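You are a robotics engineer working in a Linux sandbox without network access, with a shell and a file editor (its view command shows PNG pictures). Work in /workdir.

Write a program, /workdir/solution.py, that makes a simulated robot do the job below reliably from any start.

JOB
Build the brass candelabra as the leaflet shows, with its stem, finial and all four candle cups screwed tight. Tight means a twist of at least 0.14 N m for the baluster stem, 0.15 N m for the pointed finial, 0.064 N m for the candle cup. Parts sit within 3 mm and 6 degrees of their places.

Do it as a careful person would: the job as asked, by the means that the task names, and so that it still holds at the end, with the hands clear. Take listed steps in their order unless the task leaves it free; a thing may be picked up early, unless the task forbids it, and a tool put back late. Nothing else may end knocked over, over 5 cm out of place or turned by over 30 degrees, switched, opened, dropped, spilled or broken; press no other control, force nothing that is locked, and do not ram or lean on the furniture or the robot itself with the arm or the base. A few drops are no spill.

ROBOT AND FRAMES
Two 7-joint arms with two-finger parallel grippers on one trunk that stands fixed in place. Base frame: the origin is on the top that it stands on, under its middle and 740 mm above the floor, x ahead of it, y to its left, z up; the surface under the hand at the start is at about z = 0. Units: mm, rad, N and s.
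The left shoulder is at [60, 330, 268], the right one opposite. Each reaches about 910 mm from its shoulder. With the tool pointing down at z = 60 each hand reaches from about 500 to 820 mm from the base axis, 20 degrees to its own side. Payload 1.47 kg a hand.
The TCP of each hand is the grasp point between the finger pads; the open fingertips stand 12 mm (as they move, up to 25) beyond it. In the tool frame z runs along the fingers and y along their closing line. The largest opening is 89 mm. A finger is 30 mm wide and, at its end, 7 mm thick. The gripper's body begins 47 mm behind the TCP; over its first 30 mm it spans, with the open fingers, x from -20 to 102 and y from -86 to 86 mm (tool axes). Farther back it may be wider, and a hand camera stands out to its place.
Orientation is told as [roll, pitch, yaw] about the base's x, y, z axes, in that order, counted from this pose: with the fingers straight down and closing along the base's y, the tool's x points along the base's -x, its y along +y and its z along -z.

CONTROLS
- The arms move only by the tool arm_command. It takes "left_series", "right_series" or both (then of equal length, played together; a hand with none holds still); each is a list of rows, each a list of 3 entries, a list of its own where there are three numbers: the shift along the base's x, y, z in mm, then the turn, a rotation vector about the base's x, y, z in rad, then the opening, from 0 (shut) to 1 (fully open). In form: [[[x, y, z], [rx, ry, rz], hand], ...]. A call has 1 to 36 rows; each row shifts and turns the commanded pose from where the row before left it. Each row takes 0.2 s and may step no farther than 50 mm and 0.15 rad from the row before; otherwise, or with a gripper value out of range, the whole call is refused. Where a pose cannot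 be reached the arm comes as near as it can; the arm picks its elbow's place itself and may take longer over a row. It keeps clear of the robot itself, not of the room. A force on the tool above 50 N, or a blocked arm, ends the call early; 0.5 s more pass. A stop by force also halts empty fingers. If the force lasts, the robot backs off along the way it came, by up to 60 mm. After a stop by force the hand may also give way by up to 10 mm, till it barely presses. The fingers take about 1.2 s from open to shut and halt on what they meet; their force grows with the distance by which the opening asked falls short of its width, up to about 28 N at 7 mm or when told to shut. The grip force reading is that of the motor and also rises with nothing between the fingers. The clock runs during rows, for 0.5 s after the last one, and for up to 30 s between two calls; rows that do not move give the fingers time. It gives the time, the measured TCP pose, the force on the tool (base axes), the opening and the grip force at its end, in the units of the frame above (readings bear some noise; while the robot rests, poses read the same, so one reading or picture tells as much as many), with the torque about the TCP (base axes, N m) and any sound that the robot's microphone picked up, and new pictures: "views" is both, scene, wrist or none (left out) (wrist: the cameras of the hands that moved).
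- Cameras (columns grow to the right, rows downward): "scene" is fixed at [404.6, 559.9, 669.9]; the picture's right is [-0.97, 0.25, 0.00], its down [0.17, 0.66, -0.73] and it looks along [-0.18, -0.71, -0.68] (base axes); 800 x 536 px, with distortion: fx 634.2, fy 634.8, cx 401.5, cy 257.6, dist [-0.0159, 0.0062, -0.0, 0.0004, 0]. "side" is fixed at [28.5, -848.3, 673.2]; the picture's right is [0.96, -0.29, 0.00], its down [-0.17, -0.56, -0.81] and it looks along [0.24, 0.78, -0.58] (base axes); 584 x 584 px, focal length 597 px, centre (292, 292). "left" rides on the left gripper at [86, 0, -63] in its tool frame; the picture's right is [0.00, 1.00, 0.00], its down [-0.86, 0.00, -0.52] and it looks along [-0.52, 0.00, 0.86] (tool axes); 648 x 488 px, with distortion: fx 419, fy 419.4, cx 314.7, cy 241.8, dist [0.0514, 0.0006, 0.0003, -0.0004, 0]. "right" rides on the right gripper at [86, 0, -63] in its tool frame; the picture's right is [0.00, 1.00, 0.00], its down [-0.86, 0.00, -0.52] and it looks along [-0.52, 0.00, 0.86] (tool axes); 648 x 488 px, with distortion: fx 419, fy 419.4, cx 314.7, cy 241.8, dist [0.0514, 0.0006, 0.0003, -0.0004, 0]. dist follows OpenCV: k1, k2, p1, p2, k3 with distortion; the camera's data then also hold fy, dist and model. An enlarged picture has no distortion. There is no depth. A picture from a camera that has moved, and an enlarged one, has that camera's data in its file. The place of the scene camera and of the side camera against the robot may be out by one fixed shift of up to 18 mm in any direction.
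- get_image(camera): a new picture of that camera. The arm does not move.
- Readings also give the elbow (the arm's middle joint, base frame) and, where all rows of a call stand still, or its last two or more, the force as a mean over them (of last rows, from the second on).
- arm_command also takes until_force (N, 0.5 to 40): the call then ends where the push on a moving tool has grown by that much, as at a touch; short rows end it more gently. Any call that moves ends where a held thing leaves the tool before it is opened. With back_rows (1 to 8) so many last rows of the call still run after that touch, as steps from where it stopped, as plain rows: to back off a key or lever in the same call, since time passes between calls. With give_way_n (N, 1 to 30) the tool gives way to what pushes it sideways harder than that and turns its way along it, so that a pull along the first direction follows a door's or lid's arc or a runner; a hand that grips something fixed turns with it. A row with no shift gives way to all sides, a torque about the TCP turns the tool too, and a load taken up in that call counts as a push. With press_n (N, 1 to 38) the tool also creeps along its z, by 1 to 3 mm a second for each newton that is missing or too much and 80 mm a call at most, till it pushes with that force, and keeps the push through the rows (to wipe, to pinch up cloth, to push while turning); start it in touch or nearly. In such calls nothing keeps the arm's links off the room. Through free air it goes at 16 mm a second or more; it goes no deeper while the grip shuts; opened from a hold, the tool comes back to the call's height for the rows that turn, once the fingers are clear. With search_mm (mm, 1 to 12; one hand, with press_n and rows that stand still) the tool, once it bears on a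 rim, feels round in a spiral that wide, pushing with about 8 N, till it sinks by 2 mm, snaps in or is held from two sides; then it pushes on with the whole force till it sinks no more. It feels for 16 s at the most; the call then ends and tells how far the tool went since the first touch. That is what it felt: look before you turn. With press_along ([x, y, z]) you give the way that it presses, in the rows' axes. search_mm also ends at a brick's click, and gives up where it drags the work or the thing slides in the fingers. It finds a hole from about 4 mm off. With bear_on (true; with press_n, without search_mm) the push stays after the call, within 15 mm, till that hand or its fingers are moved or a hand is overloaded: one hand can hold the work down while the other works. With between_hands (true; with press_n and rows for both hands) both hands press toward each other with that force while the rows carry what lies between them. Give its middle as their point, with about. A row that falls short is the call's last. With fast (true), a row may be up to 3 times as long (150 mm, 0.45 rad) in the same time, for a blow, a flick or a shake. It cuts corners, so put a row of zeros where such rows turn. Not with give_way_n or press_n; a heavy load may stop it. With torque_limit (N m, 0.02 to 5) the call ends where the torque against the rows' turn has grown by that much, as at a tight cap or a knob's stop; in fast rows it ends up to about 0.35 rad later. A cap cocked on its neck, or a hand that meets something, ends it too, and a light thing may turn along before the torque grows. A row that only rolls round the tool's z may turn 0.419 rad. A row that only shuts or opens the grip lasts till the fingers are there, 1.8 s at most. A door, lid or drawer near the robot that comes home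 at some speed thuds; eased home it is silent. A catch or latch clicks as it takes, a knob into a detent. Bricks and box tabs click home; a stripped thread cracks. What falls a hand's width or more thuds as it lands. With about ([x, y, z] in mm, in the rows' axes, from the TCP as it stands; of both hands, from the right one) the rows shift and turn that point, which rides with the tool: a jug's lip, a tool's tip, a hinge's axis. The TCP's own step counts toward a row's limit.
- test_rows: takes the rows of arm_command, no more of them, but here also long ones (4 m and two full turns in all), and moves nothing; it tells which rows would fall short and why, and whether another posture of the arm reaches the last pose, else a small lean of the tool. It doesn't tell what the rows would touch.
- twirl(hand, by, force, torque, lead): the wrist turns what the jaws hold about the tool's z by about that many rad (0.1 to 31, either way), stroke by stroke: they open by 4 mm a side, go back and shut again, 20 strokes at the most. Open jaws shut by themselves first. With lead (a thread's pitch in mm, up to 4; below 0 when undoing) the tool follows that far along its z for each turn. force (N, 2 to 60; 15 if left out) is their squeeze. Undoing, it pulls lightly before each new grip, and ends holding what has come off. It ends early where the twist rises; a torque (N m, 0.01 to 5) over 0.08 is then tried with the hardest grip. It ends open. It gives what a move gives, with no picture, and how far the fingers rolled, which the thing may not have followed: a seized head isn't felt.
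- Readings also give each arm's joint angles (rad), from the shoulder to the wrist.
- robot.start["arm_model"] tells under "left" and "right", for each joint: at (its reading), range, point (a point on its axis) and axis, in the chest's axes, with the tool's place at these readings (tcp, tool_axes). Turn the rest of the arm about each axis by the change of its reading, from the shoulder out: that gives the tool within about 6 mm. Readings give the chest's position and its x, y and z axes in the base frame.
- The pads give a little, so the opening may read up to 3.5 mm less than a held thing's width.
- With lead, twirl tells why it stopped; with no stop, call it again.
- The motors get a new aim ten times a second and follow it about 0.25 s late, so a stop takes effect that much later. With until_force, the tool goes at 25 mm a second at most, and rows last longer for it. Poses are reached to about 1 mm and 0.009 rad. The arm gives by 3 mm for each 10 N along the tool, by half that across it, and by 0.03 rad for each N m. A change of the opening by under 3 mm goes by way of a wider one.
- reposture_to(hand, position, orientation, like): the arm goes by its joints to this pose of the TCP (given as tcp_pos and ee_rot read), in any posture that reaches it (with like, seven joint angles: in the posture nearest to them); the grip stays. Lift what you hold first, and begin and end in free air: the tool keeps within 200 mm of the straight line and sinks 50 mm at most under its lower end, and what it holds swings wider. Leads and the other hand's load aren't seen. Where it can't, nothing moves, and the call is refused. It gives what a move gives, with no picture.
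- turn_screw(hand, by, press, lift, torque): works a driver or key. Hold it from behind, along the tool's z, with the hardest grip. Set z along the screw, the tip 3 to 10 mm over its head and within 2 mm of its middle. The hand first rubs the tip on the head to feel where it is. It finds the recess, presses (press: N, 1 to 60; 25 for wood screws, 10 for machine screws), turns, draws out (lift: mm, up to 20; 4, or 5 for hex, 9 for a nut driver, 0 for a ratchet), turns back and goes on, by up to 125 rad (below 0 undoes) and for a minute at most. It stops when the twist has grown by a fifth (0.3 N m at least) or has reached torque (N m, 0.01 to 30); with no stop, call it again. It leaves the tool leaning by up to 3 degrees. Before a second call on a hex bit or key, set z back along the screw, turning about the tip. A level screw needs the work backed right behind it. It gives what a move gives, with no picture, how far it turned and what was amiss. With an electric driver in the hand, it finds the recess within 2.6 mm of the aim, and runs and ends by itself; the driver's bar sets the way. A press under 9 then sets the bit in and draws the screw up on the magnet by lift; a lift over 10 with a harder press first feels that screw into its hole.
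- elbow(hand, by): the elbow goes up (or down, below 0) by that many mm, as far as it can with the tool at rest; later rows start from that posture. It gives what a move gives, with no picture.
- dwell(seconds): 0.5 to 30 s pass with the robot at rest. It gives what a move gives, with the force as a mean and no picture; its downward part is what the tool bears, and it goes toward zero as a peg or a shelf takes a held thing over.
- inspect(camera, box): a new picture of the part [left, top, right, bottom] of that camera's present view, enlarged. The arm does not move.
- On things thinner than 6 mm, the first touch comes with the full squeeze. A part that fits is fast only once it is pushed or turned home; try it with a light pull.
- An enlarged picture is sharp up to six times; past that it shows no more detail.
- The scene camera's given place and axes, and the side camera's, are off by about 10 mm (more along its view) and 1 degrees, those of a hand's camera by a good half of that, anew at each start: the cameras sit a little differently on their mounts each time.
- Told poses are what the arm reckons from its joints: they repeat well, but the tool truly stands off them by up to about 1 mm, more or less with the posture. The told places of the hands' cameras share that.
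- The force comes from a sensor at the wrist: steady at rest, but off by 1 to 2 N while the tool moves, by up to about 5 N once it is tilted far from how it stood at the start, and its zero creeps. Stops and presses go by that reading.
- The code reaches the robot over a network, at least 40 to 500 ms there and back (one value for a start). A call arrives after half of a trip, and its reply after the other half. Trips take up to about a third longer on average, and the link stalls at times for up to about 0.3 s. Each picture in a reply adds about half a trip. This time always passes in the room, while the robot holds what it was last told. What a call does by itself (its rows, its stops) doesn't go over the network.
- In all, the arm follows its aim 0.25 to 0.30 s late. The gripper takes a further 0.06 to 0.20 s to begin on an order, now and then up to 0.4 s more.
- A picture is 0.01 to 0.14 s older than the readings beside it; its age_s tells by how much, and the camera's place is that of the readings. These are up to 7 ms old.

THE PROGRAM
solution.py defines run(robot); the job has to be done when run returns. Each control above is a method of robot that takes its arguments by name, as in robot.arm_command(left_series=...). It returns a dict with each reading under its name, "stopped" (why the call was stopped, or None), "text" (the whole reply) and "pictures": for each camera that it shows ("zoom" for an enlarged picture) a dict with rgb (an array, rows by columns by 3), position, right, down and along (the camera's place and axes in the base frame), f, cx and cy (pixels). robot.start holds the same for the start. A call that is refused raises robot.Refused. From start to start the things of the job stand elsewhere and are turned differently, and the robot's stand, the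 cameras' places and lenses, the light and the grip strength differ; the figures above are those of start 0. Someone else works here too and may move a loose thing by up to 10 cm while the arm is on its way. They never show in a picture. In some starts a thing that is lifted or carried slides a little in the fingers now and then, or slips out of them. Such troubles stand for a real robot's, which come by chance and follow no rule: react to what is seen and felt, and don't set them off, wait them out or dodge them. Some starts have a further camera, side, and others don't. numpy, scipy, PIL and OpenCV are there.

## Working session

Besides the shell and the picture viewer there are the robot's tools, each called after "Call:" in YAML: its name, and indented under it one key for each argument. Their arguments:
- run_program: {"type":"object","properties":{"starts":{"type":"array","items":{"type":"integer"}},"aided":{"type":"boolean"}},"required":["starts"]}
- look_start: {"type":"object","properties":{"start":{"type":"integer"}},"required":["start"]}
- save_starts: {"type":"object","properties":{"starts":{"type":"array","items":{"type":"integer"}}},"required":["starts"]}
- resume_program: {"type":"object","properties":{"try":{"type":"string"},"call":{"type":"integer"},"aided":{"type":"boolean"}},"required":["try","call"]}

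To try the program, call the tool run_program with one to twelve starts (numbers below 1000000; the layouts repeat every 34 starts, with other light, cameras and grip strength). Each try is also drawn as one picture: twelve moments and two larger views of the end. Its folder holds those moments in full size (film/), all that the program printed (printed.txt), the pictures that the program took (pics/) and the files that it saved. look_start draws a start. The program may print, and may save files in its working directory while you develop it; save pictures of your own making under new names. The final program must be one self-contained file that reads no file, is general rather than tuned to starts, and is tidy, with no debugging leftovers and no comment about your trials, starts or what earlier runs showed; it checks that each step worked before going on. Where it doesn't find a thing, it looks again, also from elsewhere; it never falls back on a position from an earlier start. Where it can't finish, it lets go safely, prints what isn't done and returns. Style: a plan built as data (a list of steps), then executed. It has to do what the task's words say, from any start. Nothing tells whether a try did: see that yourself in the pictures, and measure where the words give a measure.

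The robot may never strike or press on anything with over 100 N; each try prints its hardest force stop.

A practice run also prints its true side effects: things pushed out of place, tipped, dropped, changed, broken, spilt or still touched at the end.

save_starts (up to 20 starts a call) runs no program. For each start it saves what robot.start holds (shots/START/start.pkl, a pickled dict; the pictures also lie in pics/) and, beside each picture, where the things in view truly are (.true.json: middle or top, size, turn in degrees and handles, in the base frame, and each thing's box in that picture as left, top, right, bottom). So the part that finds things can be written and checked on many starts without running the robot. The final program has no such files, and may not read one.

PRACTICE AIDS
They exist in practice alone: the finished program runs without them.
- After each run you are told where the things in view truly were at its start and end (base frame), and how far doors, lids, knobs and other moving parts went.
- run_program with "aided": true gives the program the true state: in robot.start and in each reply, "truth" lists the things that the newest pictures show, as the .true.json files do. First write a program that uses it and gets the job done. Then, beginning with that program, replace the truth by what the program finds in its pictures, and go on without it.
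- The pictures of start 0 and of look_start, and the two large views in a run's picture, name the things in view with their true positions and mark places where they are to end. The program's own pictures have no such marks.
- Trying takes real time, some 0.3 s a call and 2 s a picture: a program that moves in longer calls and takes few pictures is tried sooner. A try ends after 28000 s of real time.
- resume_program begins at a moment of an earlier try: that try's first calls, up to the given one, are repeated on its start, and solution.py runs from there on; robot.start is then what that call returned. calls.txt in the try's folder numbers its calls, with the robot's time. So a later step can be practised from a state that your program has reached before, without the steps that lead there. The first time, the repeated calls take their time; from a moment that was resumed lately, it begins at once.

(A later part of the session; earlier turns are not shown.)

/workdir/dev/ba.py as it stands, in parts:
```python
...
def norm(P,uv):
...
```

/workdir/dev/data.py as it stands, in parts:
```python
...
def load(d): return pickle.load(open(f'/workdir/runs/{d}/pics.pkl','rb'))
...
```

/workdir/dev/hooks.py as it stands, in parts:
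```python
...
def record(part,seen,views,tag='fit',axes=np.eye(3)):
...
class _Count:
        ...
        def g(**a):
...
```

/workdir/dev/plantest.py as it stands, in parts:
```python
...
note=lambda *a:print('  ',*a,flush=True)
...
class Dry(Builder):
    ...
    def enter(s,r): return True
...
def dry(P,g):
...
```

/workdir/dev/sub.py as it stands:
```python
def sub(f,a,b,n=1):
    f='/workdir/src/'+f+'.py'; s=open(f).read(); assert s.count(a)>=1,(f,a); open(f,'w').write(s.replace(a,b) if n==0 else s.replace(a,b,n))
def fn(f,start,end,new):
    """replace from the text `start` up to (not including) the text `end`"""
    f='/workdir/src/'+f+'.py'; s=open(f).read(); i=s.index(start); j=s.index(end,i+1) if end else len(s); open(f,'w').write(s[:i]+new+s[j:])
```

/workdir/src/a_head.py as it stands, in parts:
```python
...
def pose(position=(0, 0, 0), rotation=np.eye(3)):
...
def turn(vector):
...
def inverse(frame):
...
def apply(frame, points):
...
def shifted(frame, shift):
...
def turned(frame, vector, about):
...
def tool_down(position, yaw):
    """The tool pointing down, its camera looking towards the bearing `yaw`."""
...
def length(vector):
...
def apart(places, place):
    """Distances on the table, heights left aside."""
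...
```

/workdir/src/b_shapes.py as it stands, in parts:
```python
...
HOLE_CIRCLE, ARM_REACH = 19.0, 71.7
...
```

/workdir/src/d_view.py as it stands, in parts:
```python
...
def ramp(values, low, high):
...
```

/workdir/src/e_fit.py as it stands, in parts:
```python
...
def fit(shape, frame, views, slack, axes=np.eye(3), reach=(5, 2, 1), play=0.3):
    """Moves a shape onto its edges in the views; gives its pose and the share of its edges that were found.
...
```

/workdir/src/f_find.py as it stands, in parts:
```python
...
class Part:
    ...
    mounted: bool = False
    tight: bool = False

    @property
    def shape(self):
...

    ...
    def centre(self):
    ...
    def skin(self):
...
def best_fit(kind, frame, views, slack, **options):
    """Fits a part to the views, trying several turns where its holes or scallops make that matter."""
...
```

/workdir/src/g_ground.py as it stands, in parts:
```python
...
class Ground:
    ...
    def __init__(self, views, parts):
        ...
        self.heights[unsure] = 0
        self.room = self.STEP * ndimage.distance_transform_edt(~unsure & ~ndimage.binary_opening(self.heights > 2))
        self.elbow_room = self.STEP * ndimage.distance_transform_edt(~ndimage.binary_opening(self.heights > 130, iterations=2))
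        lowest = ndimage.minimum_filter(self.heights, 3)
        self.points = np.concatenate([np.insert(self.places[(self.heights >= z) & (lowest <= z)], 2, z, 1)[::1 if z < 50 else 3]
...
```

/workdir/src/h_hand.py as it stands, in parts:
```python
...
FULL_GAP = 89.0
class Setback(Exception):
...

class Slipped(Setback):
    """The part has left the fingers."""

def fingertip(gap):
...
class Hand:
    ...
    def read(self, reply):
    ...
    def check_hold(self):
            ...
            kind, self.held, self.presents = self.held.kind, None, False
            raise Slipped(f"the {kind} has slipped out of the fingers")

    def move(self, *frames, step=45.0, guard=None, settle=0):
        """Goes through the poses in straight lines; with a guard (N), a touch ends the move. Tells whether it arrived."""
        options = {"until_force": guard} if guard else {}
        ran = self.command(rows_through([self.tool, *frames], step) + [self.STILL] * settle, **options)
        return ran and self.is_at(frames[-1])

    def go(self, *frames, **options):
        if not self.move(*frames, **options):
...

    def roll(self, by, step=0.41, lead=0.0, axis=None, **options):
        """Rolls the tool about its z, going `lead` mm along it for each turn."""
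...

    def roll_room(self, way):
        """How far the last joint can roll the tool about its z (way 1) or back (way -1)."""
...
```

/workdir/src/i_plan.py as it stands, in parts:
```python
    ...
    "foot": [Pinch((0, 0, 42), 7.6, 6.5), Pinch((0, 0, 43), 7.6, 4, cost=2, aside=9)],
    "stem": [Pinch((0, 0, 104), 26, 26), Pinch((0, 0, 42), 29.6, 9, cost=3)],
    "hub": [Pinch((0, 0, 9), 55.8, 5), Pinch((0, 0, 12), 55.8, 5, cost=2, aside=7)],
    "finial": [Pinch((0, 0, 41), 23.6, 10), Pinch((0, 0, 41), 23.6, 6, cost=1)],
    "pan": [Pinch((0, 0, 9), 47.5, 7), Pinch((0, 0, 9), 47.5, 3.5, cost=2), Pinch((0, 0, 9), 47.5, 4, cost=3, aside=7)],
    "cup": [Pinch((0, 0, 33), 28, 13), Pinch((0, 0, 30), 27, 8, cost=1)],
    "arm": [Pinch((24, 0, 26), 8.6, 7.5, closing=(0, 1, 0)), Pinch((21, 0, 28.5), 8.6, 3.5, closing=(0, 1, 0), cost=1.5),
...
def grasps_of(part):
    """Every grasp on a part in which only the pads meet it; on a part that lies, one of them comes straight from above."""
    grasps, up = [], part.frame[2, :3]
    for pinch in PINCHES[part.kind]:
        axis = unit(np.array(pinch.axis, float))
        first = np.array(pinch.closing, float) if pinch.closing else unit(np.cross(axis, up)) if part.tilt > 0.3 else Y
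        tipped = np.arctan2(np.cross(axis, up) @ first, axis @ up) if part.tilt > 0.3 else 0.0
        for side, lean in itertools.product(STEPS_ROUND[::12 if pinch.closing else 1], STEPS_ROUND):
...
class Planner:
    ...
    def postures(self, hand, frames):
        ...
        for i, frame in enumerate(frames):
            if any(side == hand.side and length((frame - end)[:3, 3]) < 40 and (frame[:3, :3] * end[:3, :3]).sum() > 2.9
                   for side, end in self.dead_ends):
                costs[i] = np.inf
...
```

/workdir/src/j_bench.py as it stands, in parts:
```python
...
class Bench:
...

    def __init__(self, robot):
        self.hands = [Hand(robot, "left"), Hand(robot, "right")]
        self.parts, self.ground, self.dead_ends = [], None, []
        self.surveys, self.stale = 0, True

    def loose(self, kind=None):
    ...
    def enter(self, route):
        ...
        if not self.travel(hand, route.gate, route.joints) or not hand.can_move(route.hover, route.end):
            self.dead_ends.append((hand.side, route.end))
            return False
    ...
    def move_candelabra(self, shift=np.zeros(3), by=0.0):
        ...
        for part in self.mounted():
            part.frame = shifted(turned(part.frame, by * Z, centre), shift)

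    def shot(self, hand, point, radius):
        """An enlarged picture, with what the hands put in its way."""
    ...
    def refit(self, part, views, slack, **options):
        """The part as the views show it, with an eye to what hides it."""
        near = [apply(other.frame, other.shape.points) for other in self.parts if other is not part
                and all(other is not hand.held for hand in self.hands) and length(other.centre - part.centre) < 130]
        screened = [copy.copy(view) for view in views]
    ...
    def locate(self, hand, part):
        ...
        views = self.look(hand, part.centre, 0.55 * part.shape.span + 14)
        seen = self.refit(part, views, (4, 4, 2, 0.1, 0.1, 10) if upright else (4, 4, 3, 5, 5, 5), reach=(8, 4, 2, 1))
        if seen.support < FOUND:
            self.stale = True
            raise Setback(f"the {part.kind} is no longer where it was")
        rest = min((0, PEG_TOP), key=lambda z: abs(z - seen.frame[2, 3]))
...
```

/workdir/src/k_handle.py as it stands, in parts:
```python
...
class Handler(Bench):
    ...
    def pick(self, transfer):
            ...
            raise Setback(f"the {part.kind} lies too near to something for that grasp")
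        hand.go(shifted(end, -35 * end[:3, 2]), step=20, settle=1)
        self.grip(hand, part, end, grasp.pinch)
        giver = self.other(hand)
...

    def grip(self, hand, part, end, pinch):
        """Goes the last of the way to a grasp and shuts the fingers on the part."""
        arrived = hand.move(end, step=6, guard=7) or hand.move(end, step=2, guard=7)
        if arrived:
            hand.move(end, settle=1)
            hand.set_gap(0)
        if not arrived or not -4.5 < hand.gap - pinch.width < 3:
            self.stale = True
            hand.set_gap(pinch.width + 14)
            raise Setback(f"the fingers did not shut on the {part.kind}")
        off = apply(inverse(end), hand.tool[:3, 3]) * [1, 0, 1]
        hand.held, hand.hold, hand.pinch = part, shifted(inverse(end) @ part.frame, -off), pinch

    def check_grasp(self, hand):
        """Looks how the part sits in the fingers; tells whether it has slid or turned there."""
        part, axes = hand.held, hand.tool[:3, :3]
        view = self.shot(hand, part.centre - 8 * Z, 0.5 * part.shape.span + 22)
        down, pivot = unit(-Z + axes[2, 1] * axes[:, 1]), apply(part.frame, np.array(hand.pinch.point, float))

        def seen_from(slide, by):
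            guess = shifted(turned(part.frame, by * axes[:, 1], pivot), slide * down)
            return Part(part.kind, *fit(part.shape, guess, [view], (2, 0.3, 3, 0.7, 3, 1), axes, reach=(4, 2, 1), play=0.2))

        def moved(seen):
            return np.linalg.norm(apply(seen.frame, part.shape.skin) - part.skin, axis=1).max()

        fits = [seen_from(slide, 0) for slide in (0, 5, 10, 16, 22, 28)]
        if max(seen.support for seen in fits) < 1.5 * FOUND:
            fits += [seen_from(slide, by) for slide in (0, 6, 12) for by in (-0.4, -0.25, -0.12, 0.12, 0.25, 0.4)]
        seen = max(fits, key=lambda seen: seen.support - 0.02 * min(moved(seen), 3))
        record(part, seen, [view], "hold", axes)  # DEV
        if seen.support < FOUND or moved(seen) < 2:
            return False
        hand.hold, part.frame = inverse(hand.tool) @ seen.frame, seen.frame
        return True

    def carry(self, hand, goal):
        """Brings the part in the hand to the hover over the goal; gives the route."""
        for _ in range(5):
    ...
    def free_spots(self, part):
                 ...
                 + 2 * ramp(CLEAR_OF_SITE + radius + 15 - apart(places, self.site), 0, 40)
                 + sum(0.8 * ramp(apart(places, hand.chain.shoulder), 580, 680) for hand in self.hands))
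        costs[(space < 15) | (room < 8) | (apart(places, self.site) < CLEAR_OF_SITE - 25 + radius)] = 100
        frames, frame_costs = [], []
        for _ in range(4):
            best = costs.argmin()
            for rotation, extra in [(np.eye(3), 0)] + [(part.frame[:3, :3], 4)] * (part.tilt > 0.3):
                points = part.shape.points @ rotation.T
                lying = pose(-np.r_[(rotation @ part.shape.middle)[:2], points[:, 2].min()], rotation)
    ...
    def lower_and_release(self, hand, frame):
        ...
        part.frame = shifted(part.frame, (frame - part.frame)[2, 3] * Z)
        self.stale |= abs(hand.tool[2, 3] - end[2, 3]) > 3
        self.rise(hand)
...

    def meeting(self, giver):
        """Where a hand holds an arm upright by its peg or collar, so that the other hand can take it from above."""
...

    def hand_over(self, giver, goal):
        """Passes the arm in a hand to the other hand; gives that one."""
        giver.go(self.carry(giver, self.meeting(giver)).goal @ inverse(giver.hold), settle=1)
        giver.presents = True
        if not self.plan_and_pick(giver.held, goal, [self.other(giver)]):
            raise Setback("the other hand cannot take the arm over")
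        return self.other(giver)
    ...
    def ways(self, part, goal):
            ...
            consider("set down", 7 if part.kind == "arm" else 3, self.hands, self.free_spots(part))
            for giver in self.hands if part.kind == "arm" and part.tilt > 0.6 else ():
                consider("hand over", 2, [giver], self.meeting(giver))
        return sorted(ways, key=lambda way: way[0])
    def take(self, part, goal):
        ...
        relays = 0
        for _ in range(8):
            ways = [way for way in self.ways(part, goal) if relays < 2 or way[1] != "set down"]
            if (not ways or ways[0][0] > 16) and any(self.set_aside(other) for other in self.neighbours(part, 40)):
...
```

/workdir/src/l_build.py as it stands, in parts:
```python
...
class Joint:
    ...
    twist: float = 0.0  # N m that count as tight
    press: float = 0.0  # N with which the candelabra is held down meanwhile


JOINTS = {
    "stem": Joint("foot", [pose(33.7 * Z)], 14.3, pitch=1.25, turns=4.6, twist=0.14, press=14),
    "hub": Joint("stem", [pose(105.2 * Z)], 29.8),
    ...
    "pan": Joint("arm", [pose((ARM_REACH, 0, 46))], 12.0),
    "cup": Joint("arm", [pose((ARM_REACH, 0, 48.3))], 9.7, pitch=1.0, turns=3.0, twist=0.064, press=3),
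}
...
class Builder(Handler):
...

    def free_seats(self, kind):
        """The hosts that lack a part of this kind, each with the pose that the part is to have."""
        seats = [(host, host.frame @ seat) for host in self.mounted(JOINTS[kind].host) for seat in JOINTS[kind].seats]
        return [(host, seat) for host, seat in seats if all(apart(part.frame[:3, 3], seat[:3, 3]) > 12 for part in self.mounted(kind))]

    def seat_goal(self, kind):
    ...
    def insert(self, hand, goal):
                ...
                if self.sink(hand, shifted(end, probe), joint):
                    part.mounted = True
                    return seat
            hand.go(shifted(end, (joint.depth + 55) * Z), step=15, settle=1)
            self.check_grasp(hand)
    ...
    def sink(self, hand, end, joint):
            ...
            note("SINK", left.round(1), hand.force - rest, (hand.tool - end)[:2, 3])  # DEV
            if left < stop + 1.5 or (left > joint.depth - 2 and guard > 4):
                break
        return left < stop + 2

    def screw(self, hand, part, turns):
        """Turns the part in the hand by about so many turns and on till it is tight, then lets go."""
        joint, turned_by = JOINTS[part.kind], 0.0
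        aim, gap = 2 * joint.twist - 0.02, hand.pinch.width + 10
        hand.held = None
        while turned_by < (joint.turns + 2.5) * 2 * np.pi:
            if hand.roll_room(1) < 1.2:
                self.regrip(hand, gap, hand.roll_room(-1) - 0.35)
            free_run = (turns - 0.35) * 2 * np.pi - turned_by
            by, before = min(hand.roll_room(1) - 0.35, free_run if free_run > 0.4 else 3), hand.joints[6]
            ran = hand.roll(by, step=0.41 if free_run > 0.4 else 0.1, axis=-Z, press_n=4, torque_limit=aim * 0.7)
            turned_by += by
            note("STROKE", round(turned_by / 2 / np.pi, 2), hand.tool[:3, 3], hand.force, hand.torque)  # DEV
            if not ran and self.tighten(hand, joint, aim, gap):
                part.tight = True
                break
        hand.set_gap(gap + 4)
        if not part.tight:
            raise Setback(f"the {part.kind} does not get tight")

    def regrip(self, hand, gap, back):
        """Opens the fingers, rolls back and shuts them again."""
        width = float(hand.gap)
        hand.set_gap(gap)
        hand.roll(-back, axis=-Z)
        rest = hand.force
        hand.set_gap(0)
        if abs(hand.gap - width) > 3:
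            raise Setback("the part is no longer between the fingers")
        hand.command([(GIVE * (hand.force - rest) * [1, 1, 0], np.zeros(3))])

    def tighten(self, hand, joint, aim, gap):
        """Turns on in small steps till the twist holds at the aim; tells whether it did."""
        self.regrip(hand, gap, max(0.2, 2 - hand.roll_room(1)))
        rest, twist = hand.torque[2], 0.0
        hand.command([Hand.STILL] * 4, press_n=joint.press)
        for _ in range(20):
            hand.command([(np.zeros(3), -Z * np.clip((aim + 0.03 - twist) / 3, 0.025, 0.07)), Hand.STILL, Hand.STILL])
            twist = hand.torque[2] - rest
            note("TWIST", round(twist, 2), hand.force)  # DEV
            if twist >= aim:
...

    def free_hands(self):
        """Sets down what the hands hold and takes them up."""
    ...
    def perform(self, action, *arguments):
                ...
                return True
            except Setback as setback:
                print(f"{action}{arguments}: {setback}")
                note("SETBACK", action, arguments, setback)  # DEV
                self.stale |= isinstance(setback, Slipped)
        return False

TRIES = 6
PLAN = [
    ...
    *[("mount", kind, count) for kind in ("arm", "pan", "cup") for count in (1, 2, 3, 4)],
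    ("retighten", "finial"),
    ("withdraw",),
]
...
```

```bash
cd /workdir && cat > /tmp/e.py <<'EOF'
exec(open('/workdir/dev/sub.py').read())
# hand: corrective move
sub('h_hand','''        options = {"until_force": guard} if guard else {}
        ran = self.command(rows_through([self.tool, *frames], step) + [self.STILL] * settle, **options)
        return ran''','''        options = {"until_force": guard} if guard else {}
        ran = self.command(rows_through([self.tool, *frames], step) + [self.STILL] * settle, **options)
        if ran and not self.is_at(frames[-1]):
            ran = self.command(rows_through([self.tool, frames[-1]], 5) + [self.STILL], until_force=guard or 6)
        return ran''')
fn('h_hand','    def roll(self','    def roll_room','''    def roll(self, by, step=0.41, axis=None, lift=0.0, **options):
        """Rolls the tool about its z or another axis, rising by `lift` meanwhile."""
        axis, count = self.tool[:3, 2] if axis is None else axis, int(abs(by) / step) + 1
        return self.command([(Z * lift / count, axis * by / count)] * count + [self.STILL], **options)

''')
# ground: unknown beyond the map
sub('g_ground','''        self.room = self.STEP * ndimage.distance_transform_edt(~unsure & ~ndimage.binary_opening(self.heights > 2))
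        self.elbow_room = self.STEP * ndimage.distance_transform_edt(~ndimage.binary_opening(self.heights > 130, iterations=2))
''','''        border = np.pad(np.zeros_like(unsure[:-1, 1:-1]), ((0, 1), (1, 1)), constant_values=True)
        self.room = self.STEP * ndimage.distance_transform_edt(~(border | unsure | ndimage.binary_opening(self.heights > 2)))
        self.elbow_room = self.STEP * ndimage.distance_transform_edt(~(border | ndimage.binary_opening(self.heights > 130, iterations=2)))
''')
# dead ends with a width
sub('i_plan','''            if any(side == hand.side and length((frame - end)[:3, 3]) < 40 and (frame[:3, :3] * end[:3, :3]).sum() > 2.9
                   for side, end in self.dead_ends):''','''            if any(side == hand.side and length((frame - end)[:3, 3]) < 40 and (frame[:3, :3] * end[:3, :3]).sum() > 1 + 2 * np.cos(width)
                   for side, end, width in self.dead_ends):''')
sub('j_bench','self.dead_ends.append((hand.side, route.end))','self.dead_ends.append((hand.side, route.end, 0.32))')
sub('j_bench','''            part.frame = shifted(turned(part.frame, by * Z, centre), shift)
''','''            part.frame = shifted(turned(part.frame, by * Z, centre), shift)
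        self.site = (centre + shift)[:2]
''')
sub('j_bench','self.parts, self.ground, self.dead_ends = [], None, []','self.parts, self.ground, self.site, self.dead_ends = [], None, None, []')
sub('k_handle','''    def __init__(self, robot):
        super().__init__(robot)
        self.site = None

''','')
sub('k_handle','''        hand.go(shifted(end, -35 * end[:3, 2]), step=20, settle=1)
        self.grip''','''        self.grip''')
fn('k_handle','    def grip(self','    def carry(self','''    def grip(self, hand, part, end, pinch):
        """Goes the last of the way to a grasp and shuts the fingers on the part."""
        arrived = (hand.move(shifted(end, -35 * end[:3, 2]), guard=8, settle=1)
                   and (hand.move(end, step=6, guard=7) or hand.move(end, step=2, guard=7)))
        if not arrived:
            self.dead_ends.append((hand.side, end, 0.8))
            raise Lost(f"the hand met something on its way to the {part.kind}")
        hand.move(end, settle=1)
        hand.set_gap(0)
        if not -4.5 < hand.gap - pinch.width < 3:
            if hand.gap > 2.5:
                self.dead_ends.append((hand.side, end, 0.32))
            hand.set_gap(max(hand.gap, pinch.width) + 12)
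            raise Lost(f"the fingers did not shut on the {part.kind}")
        off = apply(inverse(end), hand.tool[:3, 3]) * [1, 0, 1]
        hand.held, hand.hold, hand.pinch = part, shifted(inverse(end) @ part.frame, -off), pinch

    def check_grasp(self, hand):
        """Looks how the part sits in the fingers, where it may have slid or turned."""
        part, axes = hand.held, hand.tool[:3, :3]
        view = self.shot(hand, part.centre - 8 * Z, 0.5 * part.shape.span + 22)
        pivot = apply(part.frame, np.array(hand.pinch.point, float))

        def seen_from(guess, reach=(4, 2, 1)):
            return Part(part.kind, *fit(part.shape, guess, [view], (2, 0.3, 3, 0.7, 3, 1), axes, reach, play=0.2))

        seen = seen_from(part.frame)
        if seen.support < 2.3 * FOUND:
            slides = itertools.product((-10, -5, 0, 5, 10), (-12, -6, 0, 6, 12, 18, 24), (-0.45, -0.3, -0.15, 0, 0.15, 0.3, 0.45))
            rough = [seen_from(shifted(turned(part.frame, by * axes[:, 1], pivot), axes @ (x, 0, z)), (4,)) for x, z, by in slides]
            others = [seen_from(guess.frame) for guess in sorted(rough, key=lambda guess: -guess.support)[:16]]
            seen = max([seen, *others], key=lambda other: other.support * (1.25 if other is seen else 1))
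        record(part, seen, [view], "hold", axes)  # DEV
        moved = (apply(seen.frame, part.shape.skin) - part.skin) @ axes * [1, 1, 0.6]
        if seen.support > FOUND and np.linalg.norm(moved, axis=1).max() > 2:
            hand.hold, part.frame = inverse(hand.tool) @ seen.frame, seen.frame

''')
sub('k_handle','self.stale |= abs(hand.tool[2, 3] - end[2, 3]) > 3','self.stale |= abs(hand.tool[2, 3] - end[2, 3]) > 3 or part.tilt > 0.15')
sub('k_handle','''        for _ in range(8):
            ways =''','''        for _ in range(14):
            if self.stale:
                raise Lost("a part may have moved as it was set down")
            ways =''')
sub('h_hand','''class Slipped(Setback):
    """The part has left the fingers."""''','''class Lost(Setback):
    """Things are not where they were taken to be, and have to be looked for anew."""''')
sub('h_hand','raise Slipped(','raise Lost(')
sub('j_bench','''            self.stale = True
            raise Setback(f"the {part.kind} is no''','''            raise Lost(f"the {part.kind} is no''')
sub('l_build','''            self.stale = True
            raise Setback(f"no {kind}''','''            raise Lost(f"no {kind}''')
sub('l_build','''            self.stale = True
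            raise Setback(f"the {host.kind}''','''            raise Lost(f"the {host.kind}''')
sub('l_build','isinstance(setback, Slipped)','isinstance(setback, Lost)')
sub('l_build','''    press: float = 0.0  # N with which the candelabra is held down meanwhile
''','''    press: float = 0.0  # N with which the foot is held down meanwhile
''')
sub('l_build','press=14','press=6',0)
sub('l_build','[pose((ARM_REACH, 0, 48.3))], 9.7','[pose((ARM_REACH, 0, 47.3))], 10.7')
sub('f_find','''    tight: bool = False
''','''    tight: bool = False
    checked: bool = False  # seen in its seat since it was last let go
''')
sub('l_build','''                    part.mounted = True
                    return seat
''','''                    part.mounted = True
                    return
''')
sub('l_build','''            if left < stop + 1.5 or (left > joint.depth - 2 and guard > 4):
                break
        return left < stop + 2
''','''            if left < stop + 2 or (left > joint.depth - 2 and guard > 4):
                break
        return left < stop + 3
''')
sub('l_build','''    def free_seats(self, kind):
        """The hosts that lack a part of this kind, each with the pose that the part is to have."""
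        seats = [(host, host.frame @ seat) for host in self.mounted(JOINTS[kind].host) for seat in JOINTS[kind].seats]
        return [(host, seat) for host, seat in seats if all(apart(part.frame[:3, 3], seat[:3, 3]) > 12 for part in self.mounted(kind))]
''','''    def seats(self, kind):
        """The hosts of the parts of this kind, each with the pose that such a part is to have."""
        return [(host, host.frame @ seat) for host in self.mounted(JOINTS[kind].host) for seat in JOINTS[kind].seats]

    def free_seats(self, kind):
        return [(host, seat) for host, seat in self.seats(kind)
                if all(apart(part.frame[:3, 3], seat[:3, 3]) > 12 for part in self.mounted(kind))]

    def seat_of(self, part):
        seat = min((seat for _, seat in self.seats(part.kind)), key=lambda seat: apart(seat[:3, 3], part.frame[:3, 3]))
        return pose(seat[:3, 3], upended(seat if part.kind == "arm" else part.frame, Z))
''')
fn('l_build','    def screw(self','    def free_hands','''    def screw(self, hand, part, turns):
        """Turns the part in the hand by about so many turns and on till it is tight, then lets go."""
        joint, turned_by, top = JOINTS[part.kind], 0.0, hand.tool[2, 3]
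        hand.held, part.checked = None, False
        while not part.tight and turned_by < (joint.turns + 2.5) * 2 * np.pi:
            if hand.roll_room(1) < 1.2:
                self.regrip(hand, hand.roll_room(-1) - 0.35, top - joint.pitch * min(turns, turned_by / (2 * np.pi)))
            free_run = (turns - 0.35) * 2 * np.pi - turned_by
            by = min(hand.roll_room(1) - 0.35, free_run if free_run > 0.4 else 3)
            ran = hand.roll(by, step=0.41 if free_run > 0.4 else 0.1, axis=-Z, press_n=4, torque_limit=joint.twist + 0.02)
            turned_by += by
            note("STROKE", round(turned_by / 2 / np.pi, 2), hand.tool[:3, 3], hand.force, hand.torque)  # DEV
            if not ran:
                self.regrip(hand, max(0.2, 2 - hand.roll_room(1)), top - joint.pitch * min(turns, turned_by / (2 * np.pi)))
                part.tight = self.tighten(hand, joint)
        hand.set_gap(hand.pinch.width + 14)
        if not part.tight:
            raise Setback(f"the {part.kind} does not get tight")

    def regrip(self, hand, back, height):
        """Opens the fingers, rolls back and shuts them again at this height."""
        hand.set_gap(hand.pinch.width + 10)
        hand.roll(-back, axis=-Z, lift=height + 1 - hand.tool[2, 3])
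        rest = hand.force
        hand.set_gap(0)
        if abs(hand.gap - hand.pinch.width) > 4.5:
            hand.set_gap(hand.pinch.width + 14)
            raise Setback("the part is no longer between the fingers")
        hand.command([(GIVE * (hand.force - rest) * [1, 1, 0], np.zeros(3))])

    def tighten(self, hand, joint):
        """Turns on in small steps till the twist stays well above what is asked; tells whether it did."""
        rest, twists, aim = hand.torque[2], [0.0], 2 * joint.twist
        hand.command([Hand.STILL] * 4, press_n=joint.press)
        for _ in range(20):
            hand.command([(np.zeros(3), -Z * np.clip((aim - twists[-1]) / 3, 0.025, 0.07)), Hand.STILL, Hand.STILL])
            twists.append(hand.torque[2] - rest)
            note("TWIST", round(twists[-1], 2), hand.force)  # DEV
            if min(twists[-2:]) > 0.85 * aim or min(twists[-4:]) > joint.twist + 0.04:
                return True
        return np.median(twists[-6:]) > joint.twist + 0.02

    def check_seat(self, hand, part):
        """Looks whether a part that has been let go sits as it should; if it is off its seat, it counts as loose again."""
        joint, seat = JOINTS[part.kind], self.seat_of(part)
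        views = self.look(hand, apply(seat, part.shape.middle), 0.55 * part.shape.span + 18)
        slack, fits = (4, 4, 3, 2, 2, 4 if part.kind == "arm" else 10), []
        for share in (0, 0.5, 1):
            part.frame = shifted(seat, share * joint.depth * Z)
            fits.append(self.refit(part, views, slack, reach=(6, 3, 1.5, 1)))
        seen = max(fits, key=lambda seen: seen.support)
        off = (seen.frame - seat)[:3, 3]
        note("SEAT", part.kind, off, round(np.degrees(seen.tilt), 1), round(seen.support, 2))  # DEV
        part.frame = seen.frame if seen.support > FOUND else seat
        if seen.support > FOUND and abs(off[2] - 0.5) < 2.7 + (joint.depth if joint.pitch else 0) and seen.tilt < 0.09:
            part.tight &= off[2] < 3
            if part.kind in ("stem", "hub", "finial"):
                part.frame = pose(seat[:3, 3] + off[2] * Z * (off[2] > 3), upended(seen.frame, Z))
                self.move_candelabra(off * [1, 1, 0])
        elif not part.tight:
            part.mounted = False
            raise (Setback if seen.support > FOUND else Lost)(f"the {part.kind} does not sit in its place")
        part.checked = True

    def back_off(self, hand, part):
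        hand.go(shifted(hand.tool, (JOINTS[part.kind].depth + 55) * Z), step=15, settle=1)
        self.check_seat(hand, part)

    def mount(self, kind, count):
        """Puts a part on the candelabra, so that it has so many of that kind, and screws it tight if it has a thread."""
        joint = JOINTS[kind]
        if len(self.mounted(kind)) < count:
            part, goal = self.the(kind), self.seat_goal(kind)
            hand = self.take(part, goal)
            self.insert(hand, goal)
            if joint.pitch and lean_of(hand.tool) < 0.05 and apart(hand.tool[:3, 3], part.frame[:3, 3]) < 2.5:
                self.screw(hand, part, joint.turns)
            else:
                hand.let_go(Grasp(None, hand.pinch).gap)
            self.back_off(hand, part)
        for part in self.mounted(kind):
            if not part.checked or (joint.pitch and not part.tight):
                self.revisit(part)

    def revisit(self, part):
        """Goes back to a part on the candelabra, to check its seat and to turn it till it is tight."""
        joint, pinch = JOINTS[part.kind], PINCHES[part.kind][0]
        grasp = Grasp(tool_down(pinch.point + (fingertip(pinch.width) - pinch.depth) * Z, 0), pinch)
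        goal = Goal(spun(pose(self.seat_of(part)[:3, 3])), lambda grasp, tools: True, depth=joint.depth)
        routes = [self.planner(part).bring(hand, part, grasp, goal) for hand in self.hands]
        for route in sorted(filter(None, routes), key=lambda route: route.cost):
            hand = route.hand
            hand.opening = grasp.gap / FULL_GAP
            if self.enter(route):
                self.check_seat(hand, part)
                if joint.pitch and not part.tight:
                    self.grip(hand, part, pose(part.frame[:3, 3], route.goal[:3, :3]) @ grasp.tool, pinch)
                    self.screw(hand, part, max(0, (part.frame - self.seat_of(part))[2, 3] / joint.pitch - 1.5))
                    self.back_off(hand, part)
                    if not part.tight:
                        raise Setback(f"the {part.kind} is not screwed home")
                return
        raise Setback(f"there is no way to the {part.kind}")

''')
sub('l_build','''    ("retighten", "finial"),
''','')
sub('l_build','TRIES = 6','TRIES = 8')
sub('l_build','except Setback as setback:','except (Setback, self.robot.Refused) as setback:')
sub('j_bench','''        self.hands = [Hand(robot, "left"), Hand(robot, "right")]''','''        self.robot, self.hands = robot, [Hand(robot, "left"), Hand(robot, "right")]''')
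EOF
python3 /tmp/e.py && cat dev/plantest.py && grep -n "stale" src/*.py
```

```text
exec(open('/workdir/dev/data.py').read())
exec(open('/workdir/dev/hooks.py').read())
trace=lambda *a:None
note=lambda *a:print('  ',*a,flush=True)
class R: start=pickle.load(open('/workdir/shots/0/start.pkl','rb'))
class Dry(Builder):
    def pick(s,t):
        note('PICK',describe(t)) if t.cost>2.5 or t.bring.end[2,3]<100 else 0
        h=t.fetch.hand; g=s.other(h); g.held=None; g.presents=False
        h.held,h.hold,h.pinch=t.part,inverse(t.grasp.tool),t.grasp.pinch; h.gap=np.array(h.pinch.width); h.tool=t.fetch.end; h.joints=h.chain.posture(h.tool); return True
    def enter(s,r): return True
    def check_grasp(s,h): pass
    def lower_and_release(s,h,f): h.held.frame=f; h.held=None
    def mount(s,kind,count):
        part,goal=s.the(kind),s.seat_goal(kind); h=s.take(part,goal); part.frame=s.carry(h,goal).goal; part.mounted=True; h.held=None
def _go(s,*f,**k):
    s.tool=f[-1]
    if s.held: s.held.frame=s.tool@s.hold
Hand.go=_go; Hand.can_move=lambda *a:True
_note=note; note=lambda *a: _note(*a) if a[0]!='BRING' else 0
def dry(P,g):
    b=Dry(R); b.parts=P; b.ground=g
    for step in PLAN[1:-2]:
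        try: getattr(b,step[0])(*step[1:])
        except Setback as e: print('   SETBACK',step,e); break
if __name__=='__main__':
  for d in RUNS[int(sys.argv[1])::2]:
    P=pickle.load(open(f'/workdir/runs/{d}/parts.pkl','rb')); g=pickle.load(open(f'/workdir/runs/{d}/ground.pkl','rb')); print(d); t0=time.time()
    g.elbow_room=g.STEP*ndimage.distance_transform_edt(~ndimage.binary_opening(g.heights>130,iterations=2))
    dry(P,g); print('  ',round(time.time()-t0),'s',flush=True)
src/j_bench.py:16:        self.surveys, self.stale = 0, True
src/j_bench.py:123:        self.ground, self.stale = Ground(views, self.parts), False
src/k_handle.py:131:        self.stale |= abs(hand.tool[2, 3] - end[2, 3]) > 3 or part.tilt > 0.15
src/k_handle.py:206:            if self.stale:
src/l_build.py:298:                if self.stale and action != "make_room":
src/l_build.py:305:                self.stale |= isinstance(setback, Lost)
```

```bash
cd /workdir && cat > /tmp/e.py <<'EOF'
exec(open('/workdir/dev/sub.py').read())
sub('i_plan','''Pinch((0, 0, 9), 47.5, 4, cost=3, aside=7)],''','''Pinch((0, 0, 9), 47.5, 4, cost=3, aside=7),
            Pinch((0, 0, 6), 47.5, 2, cost=3, firm=False)],''')
fn('k_handle','    def meeting(self','    def hand_over','''    def meeting(self, giver, part):
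        """Where a hand holds a part out for the other one: an arm upright, by its peg or collar, or an overturned pan from below."""
        taken = apply(tool_down(np.array([20, 0, 46]), 0), gripper_points(20, 8, slice(7)))

        def suits(grasp, tools):
            free = box_distances(grasp.tool, grasp.gap - 3, taken).min() > 3 if part.kind == "arm" else grasp.tool[2, 2] > 0.5
            return (free and not grasp.pinch.firm) & (tools[:, 1, 2] * giver.outward < -0.55)

        held_out = pose(MEETING_POINT, turn(X * giver.outward * np.pi / 3 * (part.kind == "pan")))
        return Goal([frame @ pose(-part.shape.middle) for frame in spun(held_out)], suits, depth=-30, lean_weight=0.1)

''')
sub('k_handle','self.meeting(giver)).goal','self.meeting(giver, giver.held)).goal')
sub('k_handle','''"""Passes the arm in a hand to the other hand; gives that one."""''','''"""Passes the part in a hand to the other hand; gives that one."""''')
sub('k_handle','the other hand cannot take the arm over','the other hand cannot take the part over')
sub('k_handle','''            for giver in self.hands if part.kind == "arm" and part.tilt > 0.6 else ():
                consider("hand over", 2, [giver], self.meeting(giver))''','''            for giver in self.hands if part.tilt > {"arm": 0.6, "pan": 2}.get(part.kind, np.inf) else ():
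                consider("hand over", 2 if part.kind == "arm" else -5, [giver], self.meeting(giver, part))''')
sub('k_handle','''        frames, frame_costs = [], []
        for _ in range(4):
            best = costs.argmin()
            for rotation, extra in [(np.eye(3), 0)] + [(part.frame[:3, :3], 4)] * (part.tilt > 0.3):''','''        frames, frame_costs = [], []
        laid = upended(part.frame, X) if part.kind == "cup" and part.tilt > 2.2 else part.frame[:3, :3]
        for _ in range(4):
            best = costs.argmin()
            for rotation, extra in [(np.eye(3), 0)] + [(laid, 4)] * (part.tilt > 0.3):''')
sub('j_bench','''        if seen.support < FOUND:
            raise Lost(f"the {part.kind} is no longer where it was")
''','''        if seen.support < 2.3 * FOUND and part.kind == "pan" and part.centre[2] < 10:
            overturned = self.refit(Part("pan", part.frame @ pose(10 * Z, turn(np.pi * X))), views, slack, reach=(8, 4, 2, 1))
            if overturned.support > max(seen.support, FOUND):
                part.frame = overturned.frame
                raise Setback("the pan lies the other way up")
        if seen.support < FOUND:
            raise Lost(f"the {part.kind} is no longer where it was")
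''')
sub('j_bench','''        seen = self.refit(part, views, (4, 4, 2, 0.1, 0.1, 10) if upright else (4, 4, 3, 5, 5, 5), reach=(8, 4, 2, 1))
''','''        slack = (4, 4, 2, 0.1, 0.1, 10) if upright else (4, 4, 3, 5, 5, 5)
        seen = self.refit(part, views, slack, reach=(8, 4, 2, 1))
''')
sub('j_bench','''for other in self.parts if other is not part
                and all(other is not hand.held for hand in self.hands) and length(other.centre - part.centre) < 130]''','''for other in self.parts
                if all(other is not hand.held for hand in self.hands) and other is not part and length(other.centre - part.centre) < 130]''')
sub('j_bench','''            overturned = self.refit(Part("pan", part.frame @ pose(10 * Z, turn(np.pi * X))), views, slack, reach=(8, 4, 2, 1))
''','''            overturned = best_fit("pan", part.frame @ pose(10 * Z, turn(np.pi * X)), views, slack, reach=(8, 4, 2, 1))
''')
EOF
python3 /tmp/e.py && sed -i 's/PLAN\[1:-2\]/PLAN[1:-1]/; s/b=Dry(R); b.parts=P; b.ground=g/b=Dry(R); b.parts=P; b.ground=g; b.stale=False/; s/def lower_and_release(s,h,f): h.held.frame=f; h.held=None/def lower_and_release(s,h,f): h.held.frame=f; h.held=None/' dev/plantest.py && cat > dev/tumble.py <<'EOF'
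import sys
__name__='x'
exec(open('/workdir/dev/plantest.py').read())
d=sys.argv[1]; rng=np.random.default_rng(int(sys.argv[2]))
P=pickle.load(open(f'/workdir/runs/{d}/parts.pkl','rb')); g=pickle.load(open(f'/workdir/runs/{d}/ground.pkl','rb'))
g.elbow_room=g.STEP*ndimage.distance_transform_edt(~ndimage.binary_opening(g.heights>130,iterations=2))
def lay(p,t):
    pl=g.places.reshape(-1,2); others=cKDTree(np.concatenate([q.skin[:,:2] for q in P if q is not p]))
    ok=pl[(g.room.ravel()>p.shape.span/2)&(others.query(pl)[0]>p.shape.span/2+5)&(pl[:,0]>200)&(pl[:,0]<470)&(abs(pl[:,1])<400)]
    R=turn(Z*rng.uniform(0,7))@turn(X*t); p.frame=pose(np.r_[ok[rng.integers(len(ok))]-(R@p.shape.middle)[:2],-(p.shape.points@R.T)[:,2].min()],R)
    print('laid',p.kind,p.centre,t)
k=lambda kind:[p for p in P if p.kind==kind]
lay(k('pan')[0],np.pi); lay(k('cup')[0],np.pi); lay(k('cup')[1],1.52); lay(k('stem')[0],1.59); lay(k('finial')[0],1.53); lay(k('arm')[0],1.45); lay(k('arm')[1],-1.45)
dry(P,g)
EOF
(python3 dev/tumble.py 009_start25 1 > /tmp/a.txt 2>&1 & python3 dev/tumble.py 009_start17 2 > /tmp/b.txt 2>&1; wait; cat /tmp/a.txt /tmp/b.txt | cut -c1-150)
```

```text
laid pan [432. -28.   5.] 3.141592653589793
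laid cup [ 464.   -384.     20.75] 3.141592653589793
laid cup [304.   -44.    13.32] 1.52
laid stem [ 408.   -128.     14.24] 1.59
laid finial [260.    32.    11.55] 1.53
laid arm [312.   252.     8.02] 1.45
laid arm [464.   256.     8.02] -1.45
   SITE [ 274.87 -140.13   24.09] 4.0 [ 274.87 -140.13] 4.0
   PICK cup [ 134. -146.   21.] tilt 0 pinch 0 cost 1.2 fetch l[ 134. -146.   45.] lean 0 c0.0 bring l[380.  60.  45.] lean 0 c1.0
   PICK pan [ 353. -272.   20.] tilt 0 pinch 0 cost 2.5 fetch l[ 353. -272.   39.] lean 0 c0.0 bring l[560. 360.  25.] lean 0 c1.5
   PICK cup [304. -44.  13.] tilt 87 pinch 1 cost 6.6 fetch l[307. -53.  30.] lean 0 c0.0 bring l[487. 414.  30.] lean 0 c5.3
   PICK stem [ 408. -128.   14.] tilt 91 pinch 1 cost 8.4 fetch l[ 403. -153.   30.] lean 0 c0.0 bring l[645. 435.  30.] lean 0 c5.4
   PICK stem [620. 440.  14.] tilt 91 pinch 1 cost 7.8 fetch l[645. 435.  30.] lean 0 c0.0 bring l[645. 435.  30.] lean 0 c4.8
   SETBACK ('mount', 'stem', 1) there is no way to take the stem there
laid pan [284. -56.   5.] 3.141592653589793
laid cup [392.   140.    20.75] 3.141592653589793
laid cup [ 412.   -196.     13.32] 1.52
laid stem [456.    32.    14.24] 1.59
laid finial [464.   344.    11.55] 1.53
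laid arm [212.   132.     8.02] 1.45
laid arm [ 444.   -312.      8.02] -1.45
   SITE [322.19  46.5   24.06] 3.5 [322.19  46.5 ] 3.5
   PICK arm [349. -75.  18.] tilt 57 pinch 4 cost 7.0 fetch r[372. -42.  44.] lean 13 c0.1 bring r[583. 345.  55.] lean 57 c4.1
   PICK stem [456.  32.  14.] tilt 91 pinch 1 cost 8.2 fetch l[480.  42.  30.] lean 0 c0.0 bring l[536. 440.  30.] lean 0 c5.2
   PICK stem [520. 420.  14.] tilt 91 pinch 1 cost 7.8 fetch l[536. 440.  30.] lean 0 c0.0 bring l[536. 440.  30.] lean 0 c4.8
   SETBACK ('mount', 'stem', 1) there is no way to take the stem there
```

```bash
cd /workdir && cat > /tmp/e.py <<'EOF'
exec(open('/workdir/dev/sub.py').read())
sub('i_plan','Pinch((0, 0, 42), 29.6, 9, cost=3)],','Pinch((0, 0, 42), 29.6, 9, cost=3), Pinch((0, 0, 44), 29.6, 6, cost=1, firm=False, aside=5)],')
sub('i_plan','Pinch((0, 0, 41), 23.6, 6, cost=1)],','Pinch((0, 0, 41), 23.6, 6, cost=1), Pinch((0, 0, 41), 23.6, 5, cost=1, firm=False, aside=7)],')
sub('i_plan','Pinch((0, 0, 30), 27, 8, cost=1)],','Pinch((0, 0, 30), 27, 8, cost=1), Pinch((0, 0, 30), 27, 6, cost=1, firm=False, aside=5)],')
sub('k_handle','[(laid, 4)]','[(laid, 4 if part.kind == "arm" else 9)]')
sub('k_handle','''                 + sum(0.8 * ramp(''','''                 + 2 * ramp(places[:, 0], 480, 560) + sum(0.8 * ramp(''')
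EOF
python3 /tmp/e.py && python3 - <<'EOF'
import re
for f in ('dev/tumble.py','dev/plantest.py'):
    s=open('/workdir/'+f).read()
    s=s.replace("g.elbow_room=g.STEP*ndimage.distance_transform_edt(~ndimage.binary_opening(g.heights>130,iterations=2))","g.elbow_room=g.STEP*ndimage.distance_transform_edt(~(np.pad(np.zeros_like(g.heights[:-1,1:-1]>0),((0,1),(1,1)),constant_values=True)|ndimage.binary_opening(g.heights>130,iterations=2)))")
    open('/workdir/'+f,'w').write(s)
EOF
(python3 dev/tumble.py 009_start25 1 > /tmp/a.txt 2>&1 & python3 dev/tumble.py 009_start17 2 > /tmp/b.txt 2>&1; wait; cat /tmp/a.txt /tmp/b.txt | grep -v laid| cut -c1-150 | tr -s ' ')
```

```text
 SITE [ 274.87 -140.13 24.09] 4.0 [ 274.87 -140.13] 4.0
 PICK cup [ 134. -146. 21.] tilt 0 pinch 0 cost 1.2 fetch l[ 134. -146. 45.] lean 0 c0.0 bring l[380. 60. 45.] lean 0 c1.0
 PICK pan [ 353. -272. 20.] tilt 0 pinch 0 cost 2.6 fetch l[ 353. -272. 39.] lean 0 c0.0 bring l[480. 460. 25.] lean 0 c1.5
 PICK cup [304. -44. 13.] tilt 87 pinch 2 cost 7.0 fetch l[309. -57. 32.] lean 30 c0.0 bring l[489. 376. 36.] lean 57 c3.7
 PICK stem [ 408. -128. 14.] tilt 91 pinch 2 cost 7.8 fetch r[ 405. -146. 33.] lean 30 c0.2 bring r[ 440. -301. 49.] lean 61 c4.4
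 PICK finial [260. 32. 12.] tilt 88 pinch 2 cost 7.4 fetch l[255. 23. 32.] lean 30 c0.5 bring l[300. 460. 46.] lean 58 c3.7
 PICK finial [300. 440. 34.] tilt 0 pinch 0 cost 2.8 fetch l[300. 440. 56.] lean 0 c2.5 bring l[ 275. -140. 213.] lean 0 c0.0
 PICK arm [370. 0. 335.] tilt 0 pinch 0 cost 2.7 fetch l[363. -7. 349.] lean 15 c0.2 bring l[ 275. -188. 183.] lean 15 c1.0
 SETBACK ('mount', 'pan', 1) there is no way to take the pan there
 SITE [322.19 46.5 24.06] 3.5 [322.19 46.5 ] 3.5
 PICK arm [349. -75. 18.] tilt 57 pinch 7 cost 8.5 fetch l[ 314. -105. 27.] lean 1 c0.0 bring l[543. 444. 27.] lean 1 c6.6
 PICK stem [456. 32. 14.] tilt 91 pinch 2 cost 7.8 fetch r[469. 37. 31.] lean 45 c1.2 bring r[288. 445. 53.] lean 46 c4.0
 PICK stem [280. 460. 67.] tilt 0 pinch 0 cost 2.9 fetch l[280. 460. 103.] lean 0 c1.6 bring l[322. 47. 136.] lean 0 c0.0
 PICK finial [464. 344. 12.] tilt 88 pinch 2 cost 6.4 fetch l[474. 341. 32.] lean 30 c0.1 bring l[470. 358. 46.] lean 58 c3.1
 PICK arm [500. 460. 18.] tilt 57 pinch 5 cost 9.0 fetch l[468. 450. 41.] lean 45 c0.4 bring l[408. -9. 346.] lean 102 c1.5
 SETBACK ('mount', 'pan', 1) there is no way to take the pan there
```

```bash
cd /workdir && cat > /tmp/t.py <<'EOF'
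import sys
sys.argv=['x','009_start25','1']
src=open('/workdir/dev/tumble.py').read().replace('\ndry(P,g)','')
exec(src)
b=Dry(R); b.parts=P; b.ground=g; b.stale=False; b.site=np.array([275,-140.])
p=k('pan')[0]; pl=b.planner(p)
for h in b.hands:
    goal=b.meeting(h,p)
    seen=set()
    for gr in grasps_of(p):
        key=(PINCHES['pan'].index(gr.pinch),round(np.degrees(lean_of(p.frame@gr.tool))),round((p.frame@gr.tool)[2,0],1))
        if key in seen: continue
        seen.add(key); c=pl.crowding(p.frame@gr.tool,gr.gap,gap_at_end=gr.pinch.width)
        if np.isfinite(c):
            ends=np.array(goal.frames)@gr.tool
            print(h.side,key,round(c,1),goal.tool_costs(gr).min().round(1),pl.postures(h,ends)[1].min().round(1),pl.bring(h,p,gr,goal) is not None)
EOF
python3 /tmp/t.py | grep -v laid
```

```text
(no output)
```

```bash
cd /workdir && cat > /tmp/e.py <<'EOF'
exec(open('/workdir/dev/sub.py').read())
sub('i_plan','grasps, up = [], part.frame[2, :3]','grasps, up, lies = [], part.frame[2, :3], np.sin(part.tilt) > 0.3')
sub('i_plan','if part.tilt > 0.3 else Y','if lies else Y')
sub('i_plan','if part.tilt > 0.3 else 0.0','if lies else 0.0')
EOF
python3 /tmp/e.py; python3 /tmp/t.py | grep -v laid
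```

```text
left (3, 0, np.float64(-0.0)) 0.0 1.0 1.1 True
right (3, 0, np.float64(-0.0)) 0.0 1.0 1.1 True
```

```bash
cd /workdir && (python3 dev/tumble.py 009_start25 1 > /tmp/a.txt 2>&1 & python3 dev/tumble.py 009_start17 2 > /tmp/b.txt 2>&1; wait; cat /tmp/a.txt /tmp/b.txt | grep -v laid| cut -c1-150 | tr -s ' ' | grep -A20 -i "PICK arm \[370\|PICK arm \[500" | head -40); (python3 dev/plantest.py 0 > /tmp/a.txt 2>&1 & python3 dev/plantest.py 1 > /tmp/b.txt 2>&1; wait; cat /tmp/a.txt /tmp/b.txt | cut -c1-150 | tr -s ' ' | awk '!/PICK/ || $0 ~ /cost ([6-9]|[1-9][0-9])\./')
```

```text
 PICK arm [370. 0. 335.] tilt 0 pinch 0 cost 2.7 fetch l[363. -7. 349.] lean 15 c0.2 bring l[ 275. -188. 183.] lean 15 c1.0
 PICK pan [432. -28. 5.] tilt 180 pinch 3 cost 5.1 fetch l[432. -28. 25.] lean 0 c0.0 bring l[370. 17. 325.] lean 120 c2.1
 PICK pan [370. 0. 335.] tilt 60 pinch 0 cost 2.6 fetch r[370. -7. 352.] lean 15 c0.1 bring r[ 376. -143. 206.] lean 45 c1.5
 PICK pan [ 287. -365. 20.] tilt 0 pinch 0 cost 2.9 fetch r[ 286. -369. 39.] lean 15 c2.6 bring r[278. -48. 210.] lean 15 c0.4
 PICK cup [ 188. -409. 21.] tilt 0 pinch 0 cost 4.1 fetch r[ 190. -407. 44.] lean 15 c3.4 bring r[399. 43. 44.] lean 15 c0.9
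 SETBACK ('mount', 'cup', 3) there is no way to take the cup there
 SITE [322.19 46.5 24.06] 3.5 [322.19 46.5 ] 3.5
 PICK arm [349. -75. 18.] tilt 57 pinch 7 cost 8.5 fetch l[ 314. -105. 27.] lean 1 c0.0 bring l[543. 444. 27.] lean 1 c6.6
 PICK pan [284. -56. 5.] tilt 180 pinch 3 cost 14.2 fetch l[284. -56. 25.] lean 0 c0.0 bring l[480. 240. 25.] lean 0 c11.2
 PICK stem [456. 32. 14.] tilt 91 pinch 2 cost 7.8 fetch r[469. 37. 31.] lean 45 c1.2 bring r[288. 445. 53.] lean 46 c4.0
 PICK stem [280. 460. 67.] tilt 0 pinch 0 cost 2.9 fetch l[280. 460. 103.] lean 0 c1.6 bring l[322. 47. 136.] lean 0 c0.0
 PICK finial [464. 344. 12.] tilt 88 pinch 2 cost 6.4 fetch l[474. 341. 32.] lean 30 c0.1 bring l[470. 358. 46.] lean 58 c3.1
 PICK arm [500. 460. 18.] tilt 57 pinch 5 cost 9.0 fetch l[468. 450. 41.] lean 45 c0.4 bring l[408. -9. 346.] lean 102 c1.5
 PICK pan [480. 240. 5.] tilt 180 pinch 3 cost 5.1 fetch r[480. 240. 25.] lean 0 c0.0 bring r[370. -17. 325.] lean 120 c2.1
 PICK pan [370. -0. 335.] tilt 60 pinch 0 cost 2.8 fetch l[373. 8. 352.] lean 19 c0.2 bring l[257. -30. 206.] lean 45 c1.5
 SETBACK ('mount', 'cup', 1) there is no way to take the cup there
009_start0
 SITE [247.84 -24.51 24.05] 4.3104463 [260. 4.] 2.666088
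 PICK pan [ 158. -319. 21.] tilt 0 pinch 0 cost 6.5 fetch l[ 164. -314. 38.] lean 30 c0.4 bring l[200. 62. 208.] lean 30 c2.2
 14 s
009_start4
 SITE [388.3 2.49 24.08] 2.5 [344. 28.] 1.7556008
 PICK arm [174. 215. 12.] tilt 74 pinch 5 cost 30.2 fetch r[192. 253. 38.] lean 14 c4.5 bring r[367. -44. 357.] lean 74 c1.0
 12 s
009_start10
 SITE [234.97 280.7 24.05] 9.37036 [428. 412.] 3.6672804
 PICK arm [378. 278. 12.] tilt 112 pinch 6 cost 7.0 fetch l[380. 328. 41.] lean 6 c1.0 bring l[403. 115. 41.] lean 6 c5.4
 PICK arm [285. 477. 34.] tilt 1 pinch 1 cost 10.1 fetch l[274. 481. 55.] lean 15 c1.2 bring l[451. 373. 189.] lean 15 c0.4
 PICK arm [126. 439. 29.] tilt 0 pinch 0 cost 8.5 fetch l[118. 444. 43.] lean 15 c6.5 bring l[404. 453. 183.] lean 15 c0.7
 18 s
009_start25
 SITE [ 274.87 -140.13 24.09] 4.0 [ 296. -116.] 2.6603801
 11 s
009_start1
 SITE [319.84 -48.79 24.04] 0.0 [319.84 -48.79] 0.0
 14 s
009_start7
 SITE [144.93 67.84 24.14] 11.809436 [260. 64.] 2.0756638
 PICK arm [187. 241. 35.] tilt 0 pinch 1 cost 7.5 fetch r[195. 226. 56.] lean 0 c0.7 bring r[294. 44. 190.] lean 0 c0.0
 15 s
009_start17
 SITE [322.19 46.5 24.06] 3.0 [356. 64.] 1.6903707
 PICK arm [349. -75. 18.] tilt 57 pinch 7 cost 7.3 fetch l[ 314. -105. 27.] lean 1 c0.0 bring l[457. 376. 27.] lean 1 c5.8
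 SETBACK ('mount', 'arm', 4) the other hand cannot take the part over
 11 s
009_start33
 SITE [188.45 -67.7 24.06] 7.6193833 [248. -68.] 3.118532
 PICK arm [468. 178. 29.] tilt 1 pinch 3 cost 9.3 fetch l[472. 172. 39.] lean 10 c0.1 bring l[201. -90. 178.] lean 11 c0.4
 16 s
```

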